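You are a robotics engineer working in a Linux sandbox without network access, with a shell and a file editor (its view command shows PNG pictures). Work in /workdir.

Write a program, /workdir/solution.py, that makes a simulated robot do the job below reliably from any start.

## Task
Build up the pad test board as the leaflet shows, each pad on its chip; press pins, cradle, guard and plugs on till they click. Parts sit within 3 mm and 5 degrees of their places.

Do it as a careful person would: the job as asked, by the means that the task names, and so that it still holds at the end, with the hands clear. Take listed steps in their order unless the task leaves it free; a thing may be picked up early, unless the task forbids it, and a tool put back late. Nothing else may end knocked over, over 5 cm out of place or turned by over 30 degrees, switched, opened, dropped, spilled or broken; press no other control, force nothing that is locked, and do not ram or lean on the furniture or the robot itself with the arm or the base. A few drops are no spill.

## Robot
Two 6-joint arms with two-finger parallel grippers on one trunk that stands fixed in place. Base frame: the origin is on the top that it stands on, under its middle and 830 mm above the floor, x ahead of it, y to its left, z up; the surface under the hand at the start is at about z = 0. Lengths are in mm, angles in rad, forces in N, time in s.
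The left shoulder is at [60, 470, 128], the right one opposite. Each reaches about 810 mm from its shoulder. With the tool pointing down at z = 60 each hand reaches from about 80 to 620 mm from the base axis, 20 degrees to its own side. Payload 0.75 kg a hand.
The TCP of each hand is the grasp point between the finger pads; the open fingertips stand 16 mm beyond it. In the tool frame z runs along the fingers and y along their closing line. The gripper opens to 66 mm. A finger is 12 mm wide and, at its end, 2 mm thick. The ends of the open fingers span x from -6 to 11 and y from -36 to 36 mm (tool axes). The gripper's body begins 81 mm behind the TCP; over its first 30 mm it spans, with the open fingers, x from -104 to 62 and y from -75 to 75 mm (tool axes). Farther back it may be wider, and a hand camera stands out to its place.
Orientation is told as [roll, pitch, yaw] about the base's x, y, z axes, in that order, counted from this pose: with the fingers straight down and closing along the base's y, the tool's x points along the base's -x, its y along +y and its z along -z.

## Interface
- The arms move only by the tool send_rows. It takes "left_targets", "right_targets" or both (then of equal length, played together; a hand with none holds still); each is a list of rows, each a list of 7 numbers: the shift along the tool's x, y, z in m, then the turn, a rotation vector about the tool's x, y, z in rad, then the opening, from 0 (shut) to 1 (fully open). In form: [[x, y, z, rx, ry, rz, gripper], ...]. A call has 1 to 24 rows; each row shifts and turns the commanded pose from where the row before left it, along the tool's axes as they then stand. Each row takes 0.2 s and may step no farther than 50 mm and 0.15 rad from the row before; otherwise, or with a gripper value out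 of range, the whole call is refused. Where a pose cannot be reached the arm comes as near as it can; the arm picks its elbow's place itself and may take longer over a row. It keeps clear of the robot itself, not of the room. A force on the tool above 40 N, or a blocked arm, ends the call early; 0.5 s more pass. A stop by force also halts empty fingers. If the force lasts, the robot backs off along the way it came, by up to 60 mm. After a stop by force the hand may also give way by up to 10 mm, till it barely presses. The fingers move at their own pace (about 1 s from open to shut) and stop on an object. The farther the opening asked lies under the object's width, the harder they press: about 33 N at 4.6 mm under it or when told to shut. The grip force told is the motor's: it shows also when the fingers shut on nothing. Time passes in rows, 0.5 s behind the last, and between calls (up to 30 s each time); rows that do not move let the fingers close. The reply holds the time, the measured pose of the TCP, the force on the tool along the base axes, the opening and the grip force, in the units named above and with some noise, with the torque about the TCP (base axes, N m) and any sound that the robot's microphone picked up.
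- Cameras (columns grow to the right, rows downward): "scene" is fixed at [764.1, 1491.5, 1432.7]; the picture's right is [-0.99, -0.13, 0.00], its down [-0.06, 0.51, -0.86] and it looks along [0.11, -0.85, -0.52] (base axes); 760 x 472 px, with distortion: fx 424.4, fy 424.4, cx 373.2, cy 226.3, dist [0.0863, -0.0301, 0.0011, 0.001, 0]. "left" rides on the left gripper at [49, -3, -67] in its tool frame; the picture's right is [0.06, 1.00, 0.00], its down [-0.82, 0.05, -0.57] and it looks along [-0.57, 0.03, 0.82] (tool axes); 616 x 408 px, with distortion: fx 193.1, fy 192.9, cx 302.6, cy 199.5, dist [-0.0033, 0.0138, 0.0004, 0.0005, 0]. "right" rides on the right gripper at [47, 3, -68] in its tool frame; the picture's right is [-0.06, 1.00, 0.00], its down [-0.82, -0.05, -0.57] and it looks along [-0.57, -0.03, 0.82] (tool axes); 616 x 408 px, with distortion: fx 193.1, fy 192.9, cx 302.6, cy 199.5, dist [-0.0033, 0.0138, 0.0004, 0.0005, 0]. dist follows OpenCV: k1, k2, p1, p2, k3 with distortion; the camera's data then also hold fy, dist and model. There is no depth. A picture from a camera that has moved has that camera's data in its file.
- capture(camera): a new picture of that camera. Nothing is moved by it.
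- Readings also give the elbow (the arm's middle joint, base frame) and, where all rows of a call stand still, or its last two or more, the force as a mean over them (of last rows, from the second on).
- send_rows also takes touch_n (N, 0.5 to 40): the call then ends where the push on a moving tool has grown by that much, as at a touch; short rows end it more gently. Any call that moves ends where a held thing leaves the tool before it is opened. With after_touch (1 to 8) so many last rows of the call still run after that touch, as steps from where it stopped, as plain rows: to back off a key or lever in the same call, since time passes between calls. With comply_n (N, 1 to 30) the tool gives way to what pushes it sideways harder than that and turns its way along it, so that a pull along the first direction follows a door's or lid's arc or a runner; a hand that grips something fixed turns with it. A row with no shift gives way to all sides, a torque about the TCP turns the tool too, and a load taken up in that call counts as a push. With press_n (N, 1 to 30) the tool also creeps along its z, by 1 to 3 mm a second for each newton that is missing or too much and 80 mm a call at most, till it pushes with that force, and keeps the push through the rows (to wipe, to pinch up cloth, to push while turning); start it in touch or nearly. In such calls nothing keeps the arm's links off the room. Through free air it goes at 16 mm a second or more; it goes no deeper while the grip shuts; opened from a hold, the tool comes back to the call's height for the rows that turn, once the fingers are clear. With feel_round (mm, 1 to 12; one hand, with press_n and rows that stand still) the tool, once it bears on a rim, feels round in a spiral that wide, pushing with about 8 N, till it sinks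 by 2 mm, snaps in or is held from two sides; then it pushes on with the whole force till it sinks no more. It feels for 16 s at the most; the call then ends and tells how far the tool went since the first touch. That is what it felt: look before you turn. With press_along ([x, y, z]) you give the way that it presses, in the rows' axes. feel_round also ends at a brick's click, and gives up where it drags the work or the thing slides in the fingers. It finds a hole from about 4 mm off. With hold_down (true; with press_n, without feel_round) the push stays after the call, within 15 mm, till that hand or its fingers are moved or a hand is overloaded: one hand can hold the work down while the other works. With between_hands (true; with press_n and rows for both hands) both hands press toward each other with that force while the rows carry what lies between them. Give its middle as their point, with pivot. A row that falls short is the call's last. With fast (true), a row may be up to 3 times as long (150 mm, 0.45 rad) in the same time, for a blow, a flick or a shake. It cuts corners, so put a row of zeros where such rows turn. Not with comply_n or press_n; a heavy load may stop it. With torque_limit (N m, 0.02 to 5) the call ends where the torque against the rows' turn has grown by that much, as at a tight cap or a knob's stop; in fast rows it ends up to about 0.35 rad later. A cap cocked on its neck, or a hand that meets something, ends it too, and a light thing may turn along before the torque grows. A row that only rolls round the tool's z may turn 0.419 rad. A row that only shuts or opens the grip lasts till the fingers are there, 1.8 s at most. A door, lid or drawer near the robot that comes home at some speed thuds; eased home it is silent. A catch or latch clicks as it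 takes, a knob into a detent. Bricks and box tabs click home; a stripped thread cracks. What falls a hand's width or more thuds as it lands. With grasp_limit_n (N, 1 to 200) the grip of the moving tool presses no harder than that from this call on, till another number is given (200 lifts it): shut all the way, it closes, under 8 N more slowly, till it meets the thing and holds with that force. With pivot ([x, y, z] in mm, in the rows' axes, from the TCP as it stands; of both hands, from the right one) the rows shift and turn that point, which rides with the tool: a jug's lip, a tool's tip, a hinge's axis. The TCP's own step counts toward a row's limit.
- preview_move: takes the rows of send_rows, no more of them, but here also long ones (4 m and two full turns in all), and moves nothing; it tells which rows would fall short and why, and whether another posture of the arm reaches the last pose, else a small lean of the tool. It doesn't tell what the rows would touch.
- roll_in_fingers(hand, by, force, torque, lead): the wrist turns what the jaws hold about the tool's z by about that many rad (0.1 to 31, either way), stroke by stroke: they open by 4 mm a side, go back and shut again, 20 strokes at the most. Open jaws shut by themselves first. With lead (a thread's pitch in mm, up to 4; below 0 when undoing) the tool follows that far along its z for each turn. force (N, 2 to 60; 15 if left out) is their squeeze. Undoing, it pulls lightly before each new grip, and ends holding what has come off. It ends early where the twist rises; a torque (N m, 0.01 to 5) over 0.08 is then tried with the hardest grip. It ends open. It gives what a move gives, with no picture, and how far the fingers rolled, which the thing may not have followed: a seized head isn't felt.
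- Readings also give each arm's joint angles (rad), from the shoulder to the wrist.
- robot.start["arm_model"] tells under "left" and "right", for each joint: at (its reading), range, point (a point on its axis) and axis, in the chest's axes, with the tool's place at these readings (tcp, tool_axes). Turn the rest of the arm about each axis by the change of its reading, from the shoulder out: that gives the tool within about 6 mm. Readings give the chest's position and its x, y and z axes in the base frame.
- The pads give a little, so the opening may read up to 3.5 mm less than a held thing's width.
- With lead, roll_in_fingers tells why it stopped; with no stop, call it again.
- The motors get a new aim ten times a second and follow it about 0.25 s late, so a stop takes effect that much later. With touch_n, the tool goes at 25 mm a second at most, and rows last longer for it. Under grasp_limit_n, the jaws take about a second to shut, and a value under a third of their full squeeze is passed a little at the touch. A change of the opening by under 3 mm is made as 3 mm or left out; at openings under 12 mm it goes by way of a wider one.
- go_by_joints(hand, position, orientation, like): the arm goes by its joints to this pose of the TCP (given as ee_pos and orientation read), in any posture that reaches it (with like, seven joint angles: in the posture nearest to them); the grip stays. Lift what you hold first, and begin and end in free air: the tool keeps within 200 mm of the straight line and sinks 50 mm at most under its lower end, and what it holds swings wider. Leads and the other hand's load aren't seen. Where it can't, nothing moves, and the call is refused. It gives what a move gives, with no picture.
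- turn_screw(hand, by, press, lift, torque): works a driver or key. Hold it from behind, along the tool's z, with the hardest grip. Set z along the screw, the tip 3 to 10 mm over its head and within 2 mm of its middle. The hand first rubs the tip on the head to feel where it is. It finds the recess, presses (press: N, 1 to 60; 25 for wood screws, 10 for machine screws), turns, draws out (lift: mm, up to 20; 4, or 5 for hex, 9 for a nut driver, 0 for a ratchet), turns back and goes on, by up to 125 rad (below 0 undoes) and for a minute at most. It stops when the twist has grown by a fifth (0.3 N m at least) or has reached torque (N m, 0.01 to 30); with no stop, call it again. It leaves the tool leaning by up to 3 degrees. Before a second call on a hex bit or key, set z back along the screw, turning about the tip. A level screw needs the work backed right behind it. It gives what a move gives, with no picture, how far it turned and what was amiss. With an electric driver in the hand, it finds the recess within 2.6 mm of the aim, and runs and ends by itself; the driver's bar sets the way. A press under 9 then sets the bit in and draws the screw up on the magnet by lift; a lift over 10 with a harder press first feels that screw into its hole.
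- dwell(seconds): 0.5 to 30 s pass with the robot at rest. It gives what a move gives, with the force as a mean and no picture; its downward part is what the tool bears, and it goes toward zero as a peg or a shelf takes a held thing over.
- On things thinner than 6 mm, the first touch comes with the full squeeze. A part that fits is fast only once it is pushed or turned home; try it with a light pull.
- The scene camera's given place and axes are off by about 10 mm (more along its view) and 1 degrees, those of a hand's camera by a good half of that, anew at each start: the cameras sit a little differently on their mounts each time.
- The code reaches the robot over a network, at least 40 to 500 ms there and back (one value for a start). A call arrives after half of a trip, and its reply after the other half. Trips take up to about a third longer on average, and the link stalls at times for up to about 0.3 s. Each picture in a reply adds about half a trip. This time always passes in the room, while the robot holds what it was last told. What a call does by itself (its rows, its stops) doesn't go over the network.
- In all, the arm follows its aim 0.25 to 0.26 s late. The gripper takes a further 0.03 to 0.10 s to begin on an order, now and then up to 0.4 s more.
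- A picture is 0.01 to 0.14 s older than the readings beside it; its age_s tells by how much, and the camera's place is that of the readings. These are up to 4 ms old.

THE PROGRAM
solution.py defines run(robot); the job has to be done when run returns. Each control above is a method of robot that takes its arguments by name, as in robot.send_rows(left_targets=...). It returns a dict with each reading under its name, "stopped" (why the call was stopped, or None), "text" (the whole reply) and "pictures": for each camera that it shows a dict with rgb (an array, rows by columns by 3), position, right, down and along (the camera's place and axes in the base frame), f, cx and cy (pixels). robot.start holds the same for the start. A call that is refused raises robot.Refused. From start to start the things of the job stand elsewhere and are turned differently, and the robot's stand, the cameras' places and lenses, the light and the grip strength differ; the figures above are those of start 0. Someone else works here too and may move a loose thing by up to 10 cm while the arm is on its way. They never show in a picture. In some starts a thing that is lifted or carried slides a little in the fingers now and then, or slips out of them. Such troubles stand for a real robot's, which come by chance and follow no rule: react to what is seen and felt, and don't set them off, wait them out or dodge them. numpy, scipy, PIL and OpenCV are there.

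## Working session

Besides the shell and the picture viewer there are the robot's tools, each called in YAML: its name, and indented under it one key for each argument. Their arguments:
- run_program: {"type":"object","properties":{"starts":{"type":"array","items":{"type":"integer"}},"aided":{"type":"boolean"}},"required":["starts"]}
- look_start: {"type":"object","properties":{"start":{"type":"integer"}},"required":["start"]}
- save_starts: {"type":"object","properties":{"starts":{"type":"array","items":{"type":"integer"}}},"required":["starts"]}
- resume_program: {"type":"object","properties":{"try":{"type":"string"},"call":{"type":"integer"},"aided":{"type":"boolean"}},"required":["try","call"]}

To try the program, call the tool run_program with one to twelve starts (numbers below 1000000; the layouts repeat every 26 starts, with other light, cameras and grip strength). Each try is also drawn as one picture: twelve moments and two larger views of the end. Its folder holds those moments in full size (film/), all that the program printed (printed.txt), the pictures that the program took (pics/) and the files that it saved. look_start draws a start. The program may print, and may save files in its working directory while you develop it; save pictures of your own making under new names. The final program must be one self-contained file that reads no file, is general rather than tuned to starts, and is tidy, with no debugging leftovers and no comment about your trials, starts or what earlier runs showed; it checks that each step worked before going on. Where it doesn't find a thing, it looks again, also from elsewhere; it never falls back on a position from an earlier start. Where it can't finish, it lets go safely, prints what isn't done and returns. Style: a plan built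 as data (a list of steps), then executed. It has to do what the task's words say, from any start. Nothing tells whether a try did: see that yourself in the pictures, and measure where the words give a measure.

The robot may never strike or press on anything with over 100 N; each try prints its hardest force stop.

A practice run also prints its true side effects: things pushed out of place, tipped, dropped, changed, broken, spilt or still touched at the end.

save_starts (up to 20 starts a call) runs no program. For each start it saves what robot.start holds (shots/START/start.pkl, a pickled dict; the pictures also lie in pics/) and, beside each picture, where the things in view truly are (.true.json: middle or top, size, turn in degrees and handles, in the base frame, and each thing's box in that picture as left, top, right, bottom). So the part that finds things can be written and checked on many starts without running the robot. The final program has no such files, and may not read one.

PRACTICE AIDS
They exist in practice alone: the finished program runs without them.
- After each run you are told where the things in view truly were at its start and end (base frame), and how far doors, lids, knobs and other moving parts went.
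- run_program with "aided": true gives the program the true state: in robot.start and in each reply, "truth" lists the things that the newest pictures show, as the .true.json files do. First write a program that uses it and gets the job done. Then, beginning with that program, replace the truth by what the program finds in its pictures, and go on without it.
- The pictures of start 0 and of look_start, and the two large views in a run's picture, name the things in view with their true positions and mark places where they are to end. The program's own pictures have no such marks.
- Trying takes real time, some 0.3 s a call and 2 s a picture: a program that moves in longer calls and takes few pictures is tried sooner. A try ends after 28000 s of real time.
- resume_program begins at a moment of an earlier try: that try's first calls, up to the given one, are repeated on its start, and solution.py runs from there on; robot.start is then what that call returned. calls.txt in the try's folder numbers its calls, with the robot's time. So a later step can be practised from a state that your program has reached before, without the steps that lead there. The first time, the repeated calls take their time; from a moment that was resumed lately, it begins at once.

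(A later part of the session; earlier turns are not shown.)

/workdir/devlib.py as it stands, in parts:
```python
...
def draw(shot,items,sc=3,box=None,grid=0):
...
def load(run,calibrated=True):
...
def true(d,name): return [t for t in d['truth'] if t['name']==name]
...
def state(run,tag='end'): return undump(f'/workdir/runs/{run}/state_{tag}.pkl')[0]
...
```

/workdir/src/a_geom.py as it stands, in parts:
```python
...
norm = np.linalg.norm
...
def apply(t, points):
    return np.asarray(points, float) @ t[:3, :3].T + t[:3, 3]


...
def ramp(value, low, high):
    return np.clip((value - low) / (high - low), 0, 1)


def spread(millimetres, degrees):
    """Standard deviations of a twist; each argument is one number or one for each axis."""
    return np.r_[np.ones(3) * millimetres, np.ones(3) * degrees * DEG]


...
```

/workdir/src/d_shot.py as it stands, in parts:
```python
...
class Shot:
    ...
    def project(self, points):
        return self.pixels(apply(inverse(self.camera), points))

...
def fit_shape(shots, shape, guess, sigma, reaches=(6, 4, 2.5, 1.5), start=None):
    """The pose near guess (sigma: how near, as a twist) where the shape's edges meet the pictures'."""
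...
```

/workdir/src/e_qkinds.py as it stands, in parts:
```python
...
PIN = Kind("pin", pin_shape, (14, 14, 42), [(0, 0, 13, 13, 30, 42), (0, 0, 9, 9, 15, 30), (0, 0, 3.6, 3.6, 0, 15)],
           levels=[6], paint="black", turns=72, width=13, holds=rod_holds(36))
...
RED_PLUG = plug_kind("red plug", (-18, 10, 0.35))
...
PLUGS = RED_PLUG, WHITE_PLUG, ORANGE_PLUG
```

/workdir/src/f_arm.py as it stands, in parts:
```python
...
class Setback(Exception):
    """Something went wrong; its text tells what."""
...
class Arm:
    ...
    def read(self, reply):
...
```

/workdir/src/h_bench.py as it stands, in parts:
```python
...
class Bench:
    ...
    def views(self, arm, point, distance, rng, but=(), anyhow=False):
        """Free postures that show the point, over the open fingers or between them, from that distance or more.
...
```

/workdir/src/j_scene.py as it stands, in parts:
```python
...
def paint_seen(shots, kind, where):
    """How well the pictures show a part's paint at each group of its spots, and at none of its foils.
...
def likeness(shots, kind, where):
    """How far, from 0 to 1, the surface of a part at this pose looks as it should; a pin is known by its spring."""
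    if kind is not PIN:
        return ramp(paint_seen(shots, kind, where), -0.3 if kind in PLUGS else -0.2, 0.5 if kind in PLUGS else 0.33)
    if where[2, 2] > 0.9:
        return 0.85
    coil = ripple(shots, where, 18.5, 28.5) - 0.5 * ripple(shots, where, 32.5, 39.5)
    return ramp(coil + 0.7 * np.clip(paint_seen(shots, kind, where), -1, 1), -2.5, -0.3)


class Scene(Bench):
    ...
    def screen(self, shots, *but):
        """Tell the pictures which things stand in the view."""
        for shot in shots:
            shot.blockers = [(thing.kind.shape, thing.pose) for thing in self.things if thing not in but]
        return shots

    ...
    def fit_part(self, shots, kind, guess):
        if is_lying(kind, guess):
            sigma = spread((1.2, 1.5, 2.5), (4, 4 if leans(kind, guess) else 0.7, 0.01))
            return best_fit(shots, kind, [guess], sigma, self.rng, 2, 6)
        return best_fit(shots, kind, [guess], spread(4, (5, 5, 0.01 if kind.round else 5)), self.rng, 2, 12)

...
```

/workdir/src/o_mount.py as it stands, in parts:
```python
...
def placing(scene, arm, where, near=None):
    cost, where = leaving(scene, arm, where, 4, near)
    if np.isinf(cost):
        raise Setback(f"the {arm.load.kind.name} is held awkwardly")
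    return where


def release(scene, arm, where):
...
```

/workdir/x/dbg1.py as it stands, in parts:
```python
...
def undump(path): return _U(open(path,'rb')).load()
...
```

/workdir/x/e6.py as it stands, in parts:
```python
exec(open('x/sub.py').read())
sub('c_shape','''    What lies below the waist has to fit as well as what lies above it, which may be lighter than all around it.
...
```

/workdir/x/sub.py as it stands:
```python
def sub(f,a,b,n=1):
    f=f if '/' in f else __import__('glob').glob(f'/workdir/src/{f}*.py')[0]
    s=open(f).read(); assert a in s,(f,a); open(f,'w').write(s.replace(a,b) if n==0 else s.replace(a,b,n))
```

```bash
cd /workdir && cat > p12.py <<'E'
from devlib import *
run='063_start2625'; sc=state(run,'15')
V=undump(f'runs/{run}/views.pkl'); kind=RED_PLUG
good=[w for c,k,w,s in V if c==1434][0]; T=[]
for call,k,where,shots in V:
    if call in (1393,1399,1419):
        sc.screen(shots); fit=sc.fit_part(shots,kind,good)
        for s in shots:
            f1=sc.fit_part([s],kind,fit.pose); print(call,fit.score,f1.score,(apply(f1.pose,kind.head)-apply(fit.pose,kind.head)).round(1))
            c=s.project(apply(fit.pose,kind.middle)); h=33; box=(int(c[0]-h),int(c[1]-h),int(c[0]+h),int(c[1]+h))
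            T.append(np.vstack([draw(s,[(kind.shape,w)],5,box) for w in (fit.pose,f1.pose)]))
cv2.imwrite('v/vv.png',np.hstack(T)[...,::-1])
E
python p12.py; cat src/c_shape.py | sed -n 1,115p
```

```text
1393 0.42661988082411295 0.45439348611909336 [ 1.7 -1.8 -3.6]
1393 0.42661988082411295 0.42024724715083933 [ 1.3 -0.2 -2.5]
1399 0.34944186295782625 0.28212749363374545 [ 0.5 -0.1 -1.2]
1399 0.34944186295782625 0.4038078428279359 [-0.1  0.  -0.1]
1419 0.42231083898787564 0.388535439378831 [ 1.  -1.3 -2.7]
1419 0.42231083898787564 0.5295772655841976 [ 1.1 -0.2 -2.4]


# ---------------------------------------------------------------- shapes

class Shape:
    """A part: boxes and upright rods that hide what lies behind them, and edges that show.

    What lies below the waist has to fit as well as what lies above it. The first of its edge points, as many as
    landmarks tells, stay plain from any side."""

    def __init__(self, pitch, waist=0):
        self.pitch, self.waist, self.landmarks = pitch, waist, 0 if waist else None
        self.boxes, self.rods, self.sides = np.zeros((0, 2, 3)), np.zeros((0, 5)), []
        self.points, self.tangents = np.zeros((0, 3)), np.zeros((0, 3))

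    def _add(self, points, tangents):
        self.points = np.vstack([self.points, points])
        self.tangents = np.vstack([self.tangents, tangents])
        return self

    def _along(self, a, b):
        a, b = np.array(a, float), np.array(b, float)
        count = max(1, int(norm(b - a) / self.pitch))
        share = (np.arange(count)[:, None] + 0.7) / (count + 0.4)
        return a + share * (b - a), np.tile(unit(b - a), (count, 1))

    def line(self, a, b):
        return self._add(*self._along(a, b))

    def frame(self, x, y, length, width, z):
        corners = [(x + i * length / 2, y + j * width / 2, z)
                   for i, j in ((-1, -1), (1, -1), (1, 1), (-1, 1))]
        for k in range(4):
            self.line(corners[k - 1], corners[k])
        return self

    def ring(self, x, y, diameter, z):
        count = max(10, int(np.pi * diameter / self.pitch))
        angle = np.arange(count) * 2 * np.pi / count
        radial = np.c_[np.cos(angle), np.sin(angle), 0 * angle]
        return self._add(radial * diameter / 2 + (x, y, z), np.cross(UP, radial))

    def box(self, x, y, length, width, bottom, top, edges="top foot corners"):
        solid = [(x - length / 2, y - width / 2, bottom), (x + length / 2, y + width / 2, top)]
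        self.boxes = np.vstack([self.boxes, [solid]])
        if "top" in edges:
            self.frame(x, y, length, width, top)
        if "foot" in edges:
            self.frame(x, y, length, width, bottom)
        if "corners" in edges:
            for i in (x - length / 2, x + length / 2):
                for j in (y - width / 2, y + width / 2):
                    self.line((i, j, bottom), (i, j, top))
        return self

    def rod(self, x, y, diameter, bottom, top, edges="top foot sides"):
        self.rods = np.vstack([self.rods, (x, y, diameter / 2, bottom, top)])
        if "top" in edges:
            self.ring(x, y, diameter, top)
        if "foot" in edges:
            self.ring(x, y, diameter, bottom)
        if "sides" in edges:
            self.cone(x, y, diameter, diameter, bottom, top)
        return self

    def cone(self, x, y, lower, upper, bottom, top):
        """The sides of something round that has these two diameters at its ends."""
        axis, taper = self._along((x, y, bottom), (x, y, top))[0], (upper - lower) / 2 / (top - bottom)
        self.sides.append((axis, lower / 2 + taper * (axis[:, 2:] - bottom), taper))
        return self

    def joined(self, other, offset):
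        """This shape with another one, shifted by offset, as part of it."""
        whole = copy.copy(self)
        whole.boxes = np.vstack([self.boxes, other.boxes + offset])
        whole.rods = np.vstack([self.rods, other.rods + np.r_[offset[:2], 0, offset[2], offset[2]]])
        return whole._add(other.points[:other.landmarks] + offset, other.tangents[:other.landmarks])

    def hides(self, eye, points, slack=0.25):
        """Which of the points lie behind a solid, seen from eye (both in the part's frame)."""
        rays = points - eye
        rays = np.where(np.abs(rays) < 1e-9, 1e-9, rays)[:, None]
        low = (self.boxes[:, 0] + slack - eye) / rays
        high = (self.boxes[:, 1] - slack - eye) / rays
        enter, leave = np.minimum(low, high).max(2), np.maximum(low, high).min(2)
        hidden = ((enter < leave) & (enter < 1) & (leave > 0)).any(1)
        offset = eye[:2] - self.rods[:, :2]
        a, b = (rays[..., :2] ** 2).sum(2), (rays[..., :2] * offset).sum(2)
        square = b * b - a * ((offset ** 2).sum(1) - (self.rods[:, 2] - slack) ** 2)
        root = np.sqrt(np.maximum(square, 0))
        low = (self.rods[:, 3] + slack - eye[2]) / rays[..., 2]
        high = (self.rods[:, 4] - slack - eye[2]) / rays[..., 2]
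        enter = np.maximum((-b - root) / a, np.minimum(low, high))
        leave = np.minimum((-b + root) / a, np.maximum(low, high))
        return hidden | ((square > 0) & (enter < leave) & (enter < 1) & (leave > 0)).any(1)

    def edges(self, eye):
        """All edge points and their directions, with the rods' outlines as seen from eye."""
        points, tangents = [self.points], [self.tangents]
        for axis, radii, taper in self.sides:
            toward = (eye - axis[0]) * (1, 1, 0)
            cosine = np.clip((radii[0, 0] + taper * (eye - axis[0])[2]) / max(norm(toward), 1e-6), -1, 1)
            toward = unit(toward)
            for sign in (-1, 1):
                radial = cosine * toward + sign * np.sqrt(1 - cosine ** 2) * np.cross(UP, toward)
                points.append(axis + radii * radial)
                tangents.append(np.tile(sign * unit(UP + taper * radial), (len(axis), 1)))
        return np.vstack(points), np.vstack(tangents)

    def outline(self, eye):
        points, tangents = self.edges(eye)
        seen = ~self.hides(eye, points)
        if self.landmarks:
            seen[self.landmarks:] &= unit(eye - points[self.landmarks:])[:, 2] > 0.4
        return points[seen], tangents[seen]
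```

View /workdir/v/vv.png

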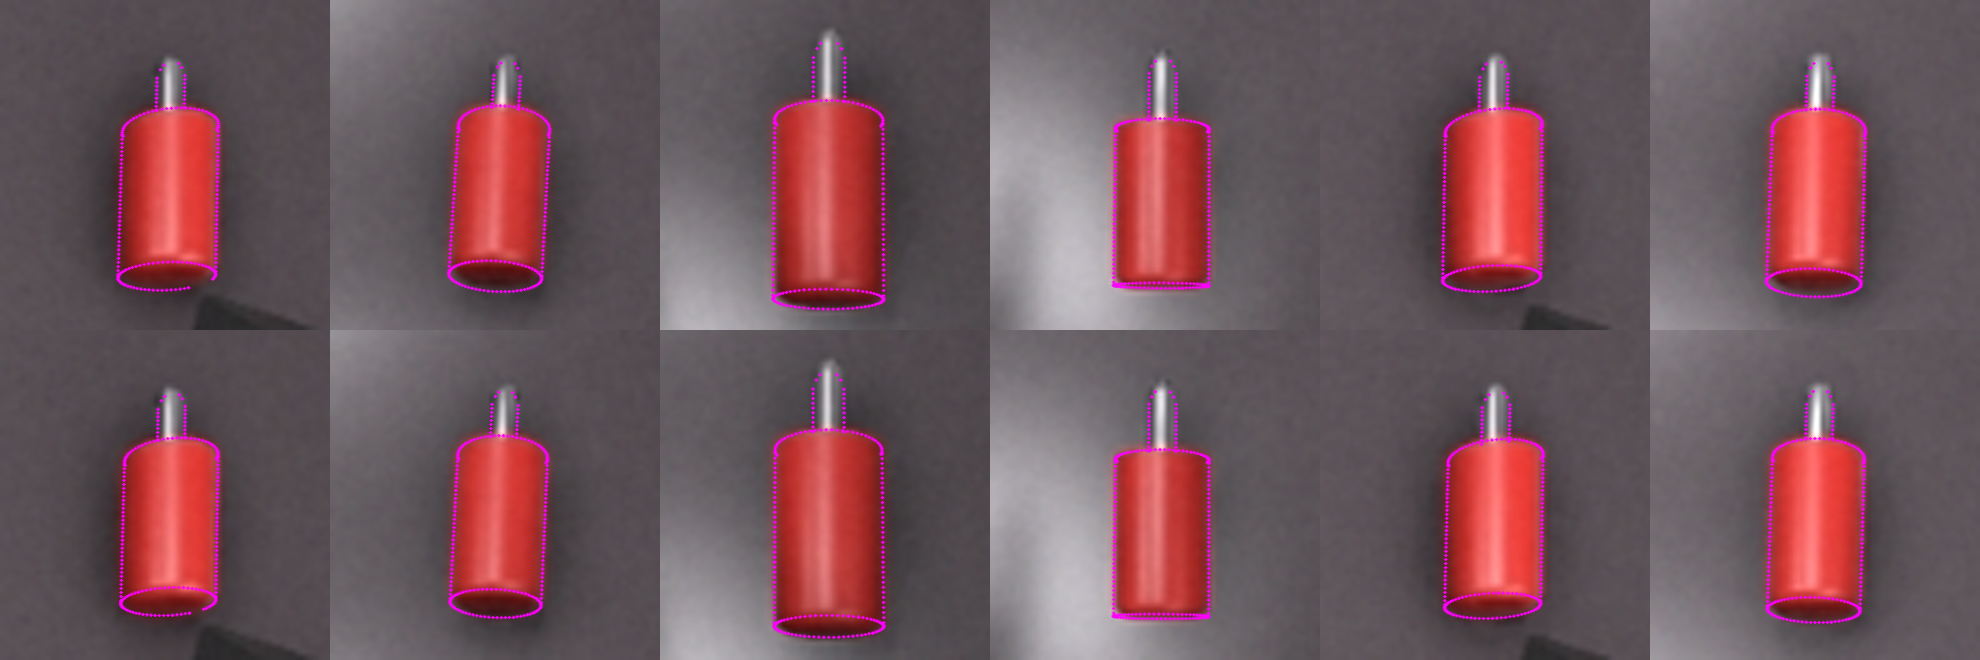

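```bash
cd /workdir && python - <<'E'
import glob,json,collections
seen={}
for f in sorted(glob.glob('shots/*/*.true.json')+glob.glob('shots/*/pics/*.true.json')):
    s=int(f.split('/')[1].replace('start',''))
    d=json.load(open(f)); T=d if isinstance(d,list) else d.get('things',d)
    for t in T:
        if isinstance(t,dict) and t.get('name') in('sensor plug','push pin') and 'size' in t:
            seen.setdefault(s%26,set()).add((t['name'][-3:],tuple(round(v) for v in t['size'])[2],round(t['centre'][2])))
c=collections.Counter(x for v in seen.values() for x in v); print(len(seen),sorted(c.items()))
E
cat p8.py | head -40; cat src/n_stock.py
```

```text
26 [(('lug', 32, 6), 14), (('lug', 32, 7), 6), (('lug', 32, 9), 3), (('lug', 32, 14), 23), (('lug', 32, 16), 1), (('pin', 42, 6), 16), (('pin', 42, 7), 1), (('pin', 42, 8), 2), (('pin', 42, 9), 4), (('pin', 42, 10), 1), (('pin', 42, 11), 1), (('pin', 42, 12), 5), (('pin', 42, 13), 2), (('pin', 42, 14), 21), (('pin', 42, 15), 1), (('pin', 42, 32), 3)]
# dataset of rod candidates (comb shots of full runs + close views of the 018/019 data)
from devlib import *
from multiprocessing import Pool
import re
cv2.setNumThreads(1)
def stock_shots(run,sc):
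    txt=open(f'runs/{run}/printed.txt').read(); a=int(re.search(r'== \[2\].* call (\d+)',txt)[1]); m=re.search(r'== \[3\].* call (\d+)',txt); b=int(m[1]) if m else 9999
    caps=[int(l.split()[0]) for l in open(f'runs/{run}/calls.txt') if l.split()[-1]=='capture']
    P=[f for f in run_pics(run) if int(os.path.basename(f).split('_')[0])>0]; assert len(P)==len(caps),(len(P),len(caps))
    return [pic_shot(sc,f) for c,f in zip(caps,P) if a<c<=b]
def layout(n): return [r for r in ALL if int(r.split('start')[1])%26==n%26][0]
ZS=np.arange(-8,50,.6); XS=np.arange(-16,16.1,.8)
def strip(s,w):
    ax=w[:3,2]; c=apply(w,(0,0,20)); side=unit(np.cross(ax,s.camera[:3,3]-c)); X=apply(w,np.outer(ZS,UP))[:,None]+XS[None,:,None]*side
    px=s.project(X); return s.sample(s.smooth,px).astype(np.uint8),s.shows(px),norm(s.camera[:3,3]-c),abs(unit(s.camera[:3,3]-c)@ax)
def cands(sc,S,kind,point,reach,T,off,src):
    out=[]; R=reach+max(kind.size)/2+8
    plan=PlanView(sc.screen(S),point[:2]-R,point[:2]+R,1+max(kind.size)/120,sc)
    G=[g for _,g in plan.suggest(kind,sc.things,10,9,15)]+[w for w in sc.rack_places(kind) if norm(w[:2,3]-point[:2])<R]
    for g in G:
        f=sc.fit_part(S,kind,g); c=apply(f.pose,kind.middle); t=min(T,key=lambda t:norm(c-off(c)-t['centre']))
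        out.append(dict(src=src,kind=kind.name,merit=sc.merit(S,kind,f),paint=paint_seen(S,kind,f.pose),score=f.score,count=f.count,pose=f.pose,err=c-off(c)-t['centre'],t=t,strips=[strip(s,f.pose) for s in S]))
    return out
def comb_run(run):
    n=int(run.split('start')[1]); sc=state(run,'3' if os.path.exists(f'runs/{run}/state_3.pkl') else 'end'); truth=load(layout(n))['truth']
    S=stock_shots(run,sc); sc.calibrate(S,(3,)); out=[]
    big=[t for t in sc.things if t.kind.holds and not t.kind.round]; TC=np.array([t['centre'] for t in truth])
    E=np.array([t.centre-TC[norm(TC-t.centre,axis=1).argmin()] for t in big]); Cs=np.array([t.centre for t in big])
    def off(c): w=1/(norm(Cs-c,axis=1)+40)**3*(norm(E,axis=1)<12); return w@E/w.sum()
    sc.things=[t for t in sc.things if not t.kind.round]
    plans=[PlanView(S,g.centre[:2]-270,g.centre[:2]+270,2,sc) for g in sc.of(SINK_TRAY,FAN_TRAY,BOARD)]
    for kind,name in((PIN,'push pin'),(WHITE_PLUG,'sensor plug')):
        hints=distinct([e for p in plans for e in p.suggest(kind,sc.things,16,20)],[kind.middle],20,16 if kind is PIN else 8)+[(0,w) for w in sc.rack_places(kind)]
        T=[t for t in truth if t['name']==name]
        print(run,kind.name,'hint rank of truth',[(next((i for i,(_,w) in enumerate(hints) if norm(apply(w,kind.middle)-t['centre'])<22),None),t['tilt'] if 'tilt' in t else 0) for t in T],flush=True)
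        for _,w in hints:
            p=apply(w,kind.middle); out+=cands(sc,best_shots(S,p),kind,p,6,T,off,(run,'comb'))
    return out
def close_run(r):
    d,sc=scene(r); out=[]; A=d['shots']


# ---------------------------------------------------------------- taking stock

# The loose parts, those that are plainest to see first.
STOCK = {SINK: 1, CRADLE: 1, GUARD: 1, FAN: 2, BLUE_PAD: 1, YELLOW_PAD: 1, PINK_PAD: 1,
         RED_PLUG: 1, ORANGE_PLUG: 1, PIN: 4, WHITE_PLUG: 1}
SURE, LIKELY = 0.62, 0.42


def comb(scene, points, distance):
    """Pictures of many places, each taken by the nearer arm."""
    shots = []
    for arm in scene.arms:
        own = [point for point in points if scene.nearest_arm(point) is arm]
        if own:
            make_way(scene, arm)
        while own:
            point = own.pop(norm(np.array(own) - arm.tool[:3, 3], axis=1).argmin())
            shots += look_at(scene, arm, point, distance)
    return shots


def best_shots(shots, point, count=3):
    """The pictures that show a place from nearest and most steeply."""
    def worth(shot):
        line = shot.camera[:3, 3] - point
        framed = shot.shows(shot.project(point + lattice((-25, 25, 3), (-25, 25, 3), (0, 0, 1)))).mean()
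        return framed ** 2 * line[2] ** 2 / norm(line) ** 3.5

    return sorted(shots, key=worth)[-count:]


def look_closely(scene, arm, kind, point):
    make_way(scene, arm)
    shots = look_at(scene, arm, point, 105 + max(kind.size) / 2)
    return shots and shots + look_aside(scene, arm, 25)


def freshest(scene, kind, found):
    """The scored poses, each counting the less the more often its place has been examined in vain."""
    return [(score * 0.7 ** sum(norm(apply(where, kind.middle) - place) < 20 for place in scene.examined), where)
            for score, where in found]


def note_parts(scene, shots, centres, reach, kinds):
    """Add the missing parts that the pictures show around some places, with a closer look where in doubt."""
    plans = [PlanView(shots, centre[:2] - reach, centre[:2] + reach, 2, scene) for centre in centres]
    for kind in kinds:
        missing = STOCK[kind] - len(scene.of(kind))
        if missing <= 0:
            continue
        hints = [each for plan in plans for each in plan.suggest(kind, scene.things, 40, 20)
                 if kind in scene.handled or not scene.on_board(kind, each[1])]
        hints = distinct(freshest(scene, kind, hints), [kind.middle], 20, 2 * missing + (14 if kind.round else 2))
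        hints += [(0, where) for where in scene.likely_places(kind)]
        found = []
        for _, where in hints:
            point = apply(where, kind.middle)
            if sum(merit > SURE and not scene.taken(kind, place) for merit, place in found) < missing:
                found += freshest(scene, kind, scene.recognise(best_shots(shots, point), kind, point, 6))
                found = distinct(found, [kind.head], 0.8 * kind.width, missing + 4)
        note(kind.name, np.array([merit for merit, _ in found]))  #D
        checked = []
        for merit, where in found:
            point = apply(where, kind.middle)
            if merit < 0.1 * scene.rigour or scene.taken(kind, where) or sum(each[0] > SURE for each in checked) >= missing:
                continue
            if merit < SURE and (close := look_closely(scene, scene.nearest_arm(point), kind, point)):
                checked += scene.recognise(close, kind, point, 10)[:1]
                scene.examined.append(point)
                note(" closer", point, checked and checked[-1][0])  #D
                checked and keep(close, kind, checked[-1][1])  #D
            else:
                checked.append((merit, where))
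            checked = distinct(checked, [kind.head], 0.8 * kind.width, missing + 4)
        for merit, where in checked:
            if merit > LIKELY * scene.rigour and len(scene.of(kind)) < STOCK[kind] and not scene.taken(kind, where):
                scene.things.append(Thing(kind, where))
                check_truth(scene.things[-1])  #D


def take_stock(scene, kinds=tuple(STOCK), reach=270):
    """Go over the trays, the board and the top around them, and note where the parts lie."""
    grounds = scene.of(SINK_TRAY, FAN_TRAY, BOARD)
    points = [apply(tray.pose, point) for tray in grounds
              for point in lattice((60 - reach, reach - 60, 4), (80 - reach, reach - 80, 4), (10, 10, 1))
              if tray is not scene.board]
    shots = comb(scene, points + [scene.board.centre], 200)
    if scene.overview:
        scene.calibrate(scene.overview + shots, (3,))
        scene.overview = []
    note_parts(scene, shots, [ground.centre for ground in grounds], reach, kinds)


def find_furniture_again(scene):
    """Overlook the bench with the empty hands, after the board or a tray has been moved."""
    shots, trays = [], {tray: tray.pose for tray in scene.of(SINK_TRAY, FAN_TRAY)}
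    for arm in scene.arms:
        make_way(scene, arm)
        for q in [] if arm.load else [lookout(arm, *place) for place in LOOKOUTS]:
            if scene.route(arm, q) is not None:
                go(scene, arm, q)
                shots.append(arm.look())
    found = [scene.find_again(shots, thing) for thing in (scene.board, *trays)]
    scene.unsure = not all(found)
    if not found[0]:
        raise Setback("the board isn't to be seen")
    if any(norm(to_twist(inverse(before) @ tray.pose) / spread(8, 3)) > 1 for tray, before in trays.items()):
        scene.things = [thing for thing in scene.things if not thing.kind.holds or thing in scene.mounted]
        take_stock(scene)


def find(scene, kind):
    """The loose parts of a kind; where none is known, they are looked for, first where the last one was lost."""
    if not scene.loose(kind) and scene.last_seen is not None:
        points = scene.last_seen * (1, 1, 0) + lattice((-65, 65, 2), (-65, 65, 2), (15, 15, 1))
        note_parts(scene, comb(scene, [*points, points.mean(0)], 190), [scene.last_seen], 150, [kind])
    scene.last_seen = None
    if not scene.loose(kind):
        take_stock(scene, [kind], scene.rng.uniform(260, 330))
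    if not scene.loose(kind):
        scene.misses, scene.rigour = scene.misses[1:], 0.88 * scene.rigour
        raise Setback(f"no {kind.name} is to be seen")
    return scene.loose(kind)
```

```bash
cd /workdir && cat > p13.py <<'E'
from devlib import *
def like2(shots,kind,where):
    return ramp(min(paint_seen(shots,kind,where@t) for t in kind.turns[:36:9]),-0.3,0.5)
for f in sorted(glob.glob('runs/0[56]*/views.pkl')):
    try: V=undump(f)
    except Exception as e: print(f,'bad',e); continue
    for call,k,where,shots in V:
        if k in PLUGS and where[2,2]<-0.9 and where[2,3]<60 and norm(where[:2,3])>120:
            print(f[5:19],call,k.name,apply(where,k.head).round(),'%.2f %.2f'%(likeness(shots,k,where),like2(shots,k,where)),'score %.2f'%fit_shape(shots,k.shape,where,spread(.1,.1),(1.5,)).score,flush=True)
    del V
E
timeout 550 python p13.py; python - <<'E'
import glob,json
for f in sorted(glob.glob('/workdir/shots/*/*.true.json')+glob.glob('/workdir/shots/*/pics/*.true.json')):
    d=json.load(open(f)); T=d if isinstance(d,list) else d.get('things',d)
    for t in T:
        if isinstance(t,dict) and t.get('name')=='sensor plug' and 'size' in t and round(t['centre'][2])==16: print(f,t)
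E
```

```text
055_start2674/ 1564 white plug [442.   5.  20.] 0.45 0.21 score 0.28
059_start2600/ 339 white plug [83. 91.  8.] 1.00 0.00 score 0.36
059_start2600/ 1378 white plug [572. -82.   5.] 0.35 0.35 score 0.13
059_start2621/ 366 orange plug [ 143. -179.   13.] 0.38 0.38 score 0.37
059_start2624/ 1258 white plug [496. 201.   9.] 0.67 0.18 score 0.72
061_start2613/ 327 white plug [492. 311.  14.] 1.00 0.32 score 0.24
061_start2613/ 1575 white plug [354. -14.  29.] 0.00 0.00 score 0.39
061_start2613/ 1581 white plug [368. -28.  25.] 0.00 0.00 score 0.44
061_start2613/ 1613 white plug [450.  45.   9.] 0.71 0.07 score 0.30
061_start2613/ 1620 white plug [362.  50.  32.] 0.00 0.00 score 0.42
061_start2613/ 1626 white plug [414. 198.  10.] 0.18 0.00 score 0.23
061_start2613/ 1632 white plug [432. 252.  13.] 0.84 0.44 score 0.10
061_start2613/ 1655 white plug [452.  21.  22.] 1.00 0.00 score 0.33
061_start2635/ 332 orange plug [258.   3.  15.] 0.38 0.38 score 0.48
061_start2748/ 397 white plug [483. 351.  10.] 1.00 0.00 score 0.24
061_start2748/ 1625 white plug [453. 326.  17.] 1.00 0.14 score 0.22
063_start2615/ 343 red plug [498. 200.  20.] 0.38 0.38 score 0.37
063_start2615/ 384 orange plug [ 142. -180.   16.] 0.38 0.38 score 0.42
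063_start2615/ 1289 red plug [666. 181.  16.] 1.00 0.38 score 0.42
063_start2615/ 1328 red plug [257. 327.   6.] 1.00 0.38 score 0.51
063_start2619/ 267 red plug [168. 249.  16.] 0.38 0.38 score 0.44
063_start2625/ 311 red plug [650. 103.   5.] 1.00 0.38 score 0.43
063_start2625/ 317 red plug [649. 104.   2.] 1.00 0.38 score 0.45
063_start2625/ 1350 red plug [648. 103.   5.] 1.00 0.38 score 0.45
063_start2625/ 1393 red plug [643. 104.   4.] 1.00 0.38 score 0.45
063_start2625/ 1399 red plug [646. 104.   4.] 1.00 0.38 score 0.50
063_start2625/ 1419 red plug [648. 104.   4.] 1.00 0.38 score 0.48
063_start2625/ 1425 red plug [649. 104.  11.] 1.00 0.38 score 0.40
063_start2625/ 1442 red plug [650. 104.   8.] 1.00 0.38 score 0.42
063_start2625/ 1448 red plug [648. 105.   0.] 1.00 0.38 score 0.44
063_start2625/ 1468 red plug [648. 104.   7.] 1.00 0.38 score 0.45
063_start2625/ 1474 red plug [648. 104.  12.] 1.00 0.38 score 0.64
063_start2625/ 1500 red plug [648. 104.   5.] 1.00 0.38 score 0.56
063_start2625/ 1517 red plug [645. 104.   4.] 1.00 0.38 score 0.50
063_start2625/ 1542 red plug [648. 104.  11.] 1.00 0.38 score 0.39
/workdir/shots/24/pics/000_left.true.json {'name': 'sensor plug', 'centre': [499.0, 199.0, 16.0], 'size': [13.0, 13.0, 32.0], 'yaw': -108.0, 'tilt': 180, 'foot_top_z': [0.0, 33.0], 'box': [278, 191, 284, 201]}
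/workdir/shots/24/pics/000_right.true.json {'name': 'sensor plug', 'centre': [499.0, 199.0, 16.0], 'size': [13.0, 13.0, 32.0], 'yaw': -108.0, 'tilt': 180, 'foot_top_z': [0.0, 33.0]}
/workdir/shots/24/pics/000_scene.true.json {'name': 'sensor plug', 'centre': [499.0, 199.0, 16.0], 'size': [13.0, 13.0, 32.0], 'yaw': -108.0, 'tilt': 180, 'foot_top_z': [0.0, 33.0], 'box': [508, 343, 512, 351]}
```

```bash
cd /workdir && cat x/sub.py && python - <<'E'
exec(open('x/sub.py').read())
sub('j_scene','''    if kind is not PIN:
        return ramp(paint_seen(shots, kind, where), -0.3 if kind in PLUGS else -0.2, 0.5 if kind in PLUGS else 0.33)
''','''    if kind in PLUGS:
        turns = kind.turns[:36:9] if where[2, 2] < -0.9 and kind.paint != "white" else kind.turns[:1]
        return ramp(min(paint_seen(shots, kind, each) for each in where @ turns), -0.3, 0.5)
    if kind is not PIN:
        return ramp(paint_seen(shots, kind, where), -0.2, 0.33)
''')
sub('o_mount','''    if np.isinf(cost):
        raise Setback(f"the {arm.load.kind.name} is held awkwardly")
    return where
''','''    if np.isinf(cost):
        arm.failures += [] if near is None else [near]
        raise Setback(f"the {arm.load.kind.name} is held awkwardly")
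    return where
''')
E
cat src/h_bench.py | sed -n 1,60p; grep -n "failures" src/*.py; grep -h "heard" runs/063_start2623/calls.txt | head -3; grep -rh "heard" runs/0[0-4]*/printed.txt | sed 's/.*heard/heard/' | cut -c1-60 | sort | uniq -c | sort -rn | head
```

```text
def sub(f,a,b,n=1):
    f=f if '/' in f else __import__('glob').glob(f'/workdir/src/{f}*.py')[0]
    s=open(f).read(); assert a in s,(f,a); open(f,'w').write(s.replace(a,b) if n==0 else s.replace(a,b,n))


# ---------------------------------------------------------------- keeping clear

REACH = 598.0
LOWEST = np.array([-2.0, -1.6, 0.3, -2.4, 0.25, -2.94])
HIGHEST = np.array([2.0, 1.17, 2.75, 2.4, 2.13, 2.94])


def hand_points():
    """Points on the skin of the shut gripper, in the tool's frame, how each moves with the opening, and the
    room that each needs."""
    parts = [lattice((-30, 32, 4), (-75, 75, 9), (-110, -81, 2)),
             lattice((32, 62, 3), (-13, 13, 3), (-95, -66, 3)),
             lattice((-108, -40, 4), (-25, 25, 3), (-150, -100, 3))]
    levels, sides = (-80, -52, -27, -10, 16.4), [0] * sum(map(len, parts))
    for z in (16.4, 13, 9, 4, -3, -10, -18, -27, -39, -52, -66):
        back, front, thickness = (np.interp(z, levels, values) for values in (
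            (-28, -28, -17, -11, -1.4), (32, 32, 21, 13.6, 8.4), (24, 24, 24, 13.7, 2)))
        layer = lattice((back, front, 3 if z > 0 else 5), (0, thickness, 2), (z, z, 1))
        parts += [layer, layer * (1, -1, 1)]
        sides += [0.5] * len(layer) + [-0.5] * len(layer)
    points = np.vstack(parts)
    return points, np.outer(sides, (0, 1, 0)), 0.05 * norm((points - FINGERTIP) * (1, 0, 1), axis=1)


HAND = hand_points()


def arm_balls(link, q):
    """Centres and radii of balls that enclose the arm, up to the gripper's motor."""
    elbow, wrist, tool, axes = link.chain(q)
    shoulder, tcp, across = link.stand[:3, 3], tool[..., :3, 3], axes[..., 1, :]
    centres = [shoulder + (elbow - shoulder) * share + side * across
               for share in np.linspace(0.4, 1, 9) for side in (-20, 20)]
    centres += [elbow + (wrist - elbow) * share for share in np.linspace(0.08, 1, 12)]
    centres += [wrist + (tcp - wrist) * share for share in (0.18, 0.36)]
    return np.stack(centres, -2), np.r_[[28] * 18, 42, 38, [32] * 8, 42, 45, 48, 45]


def within_reach(q, distance):
    return (distance < REACH) & (q > LOWEST).all(-1) & (q < HIGHEST).all(-1)


def at_height(link, q, height):
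    """The same postures with the tool at another height, drawn in where the reach ends."""
    tool = link.forward(q)
    tool[..., 2, 3] = height
    wrist = tool[..., :3, 3] - tool[..., :3, :3] @ (link.hand + link.tip) - link.stand[:3, 3]
    allowed = np.sqrt(np.maximum(REACH ** 2 - wrist[..., 2] ** 2, 1e4))
    tool[..., :2, 3] -= wrist[..., :2] * np.maximum(1 - allowed / norm(wrist[..., :2], axis=-1), 0)[..., None]
    return np.clip(q + wrap(link.solve(tool)[0] - q), np.minimum(q, LOWEST), np.maximum(q, HIGHEST))


def random_attitudes(rng, count, pitches, roll):
    """Tool poses at the origin that point down, turned anyhow and leaning within these bounds (degrees)."""
    angles = rng.uniform((-180, pitches[0], -roll), (180, pitches[1], roll), (count, 3))
    tools = np.tile(np.eye(4), (count, 1, 1))
    tools[:, :3, :3] = Rotation.from_euler("ZYX", angles, degrees=True).as_matrix() @ DOWNWARD
    return tools
src/f_arm.py:36:        self.failures = []
src/k_grasp.py:31:    cost += sum(2 * ramp(np.abs(q - failure).max(1), 0.25, 0.1) for failure in arm.failures)
src/o_mount.py:91:    arm.failures.append(q)
src/o_mount.py:180:        arm.failures += [] if near is None else [near]
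     36 heard: snap
      1 heard: snap']
```

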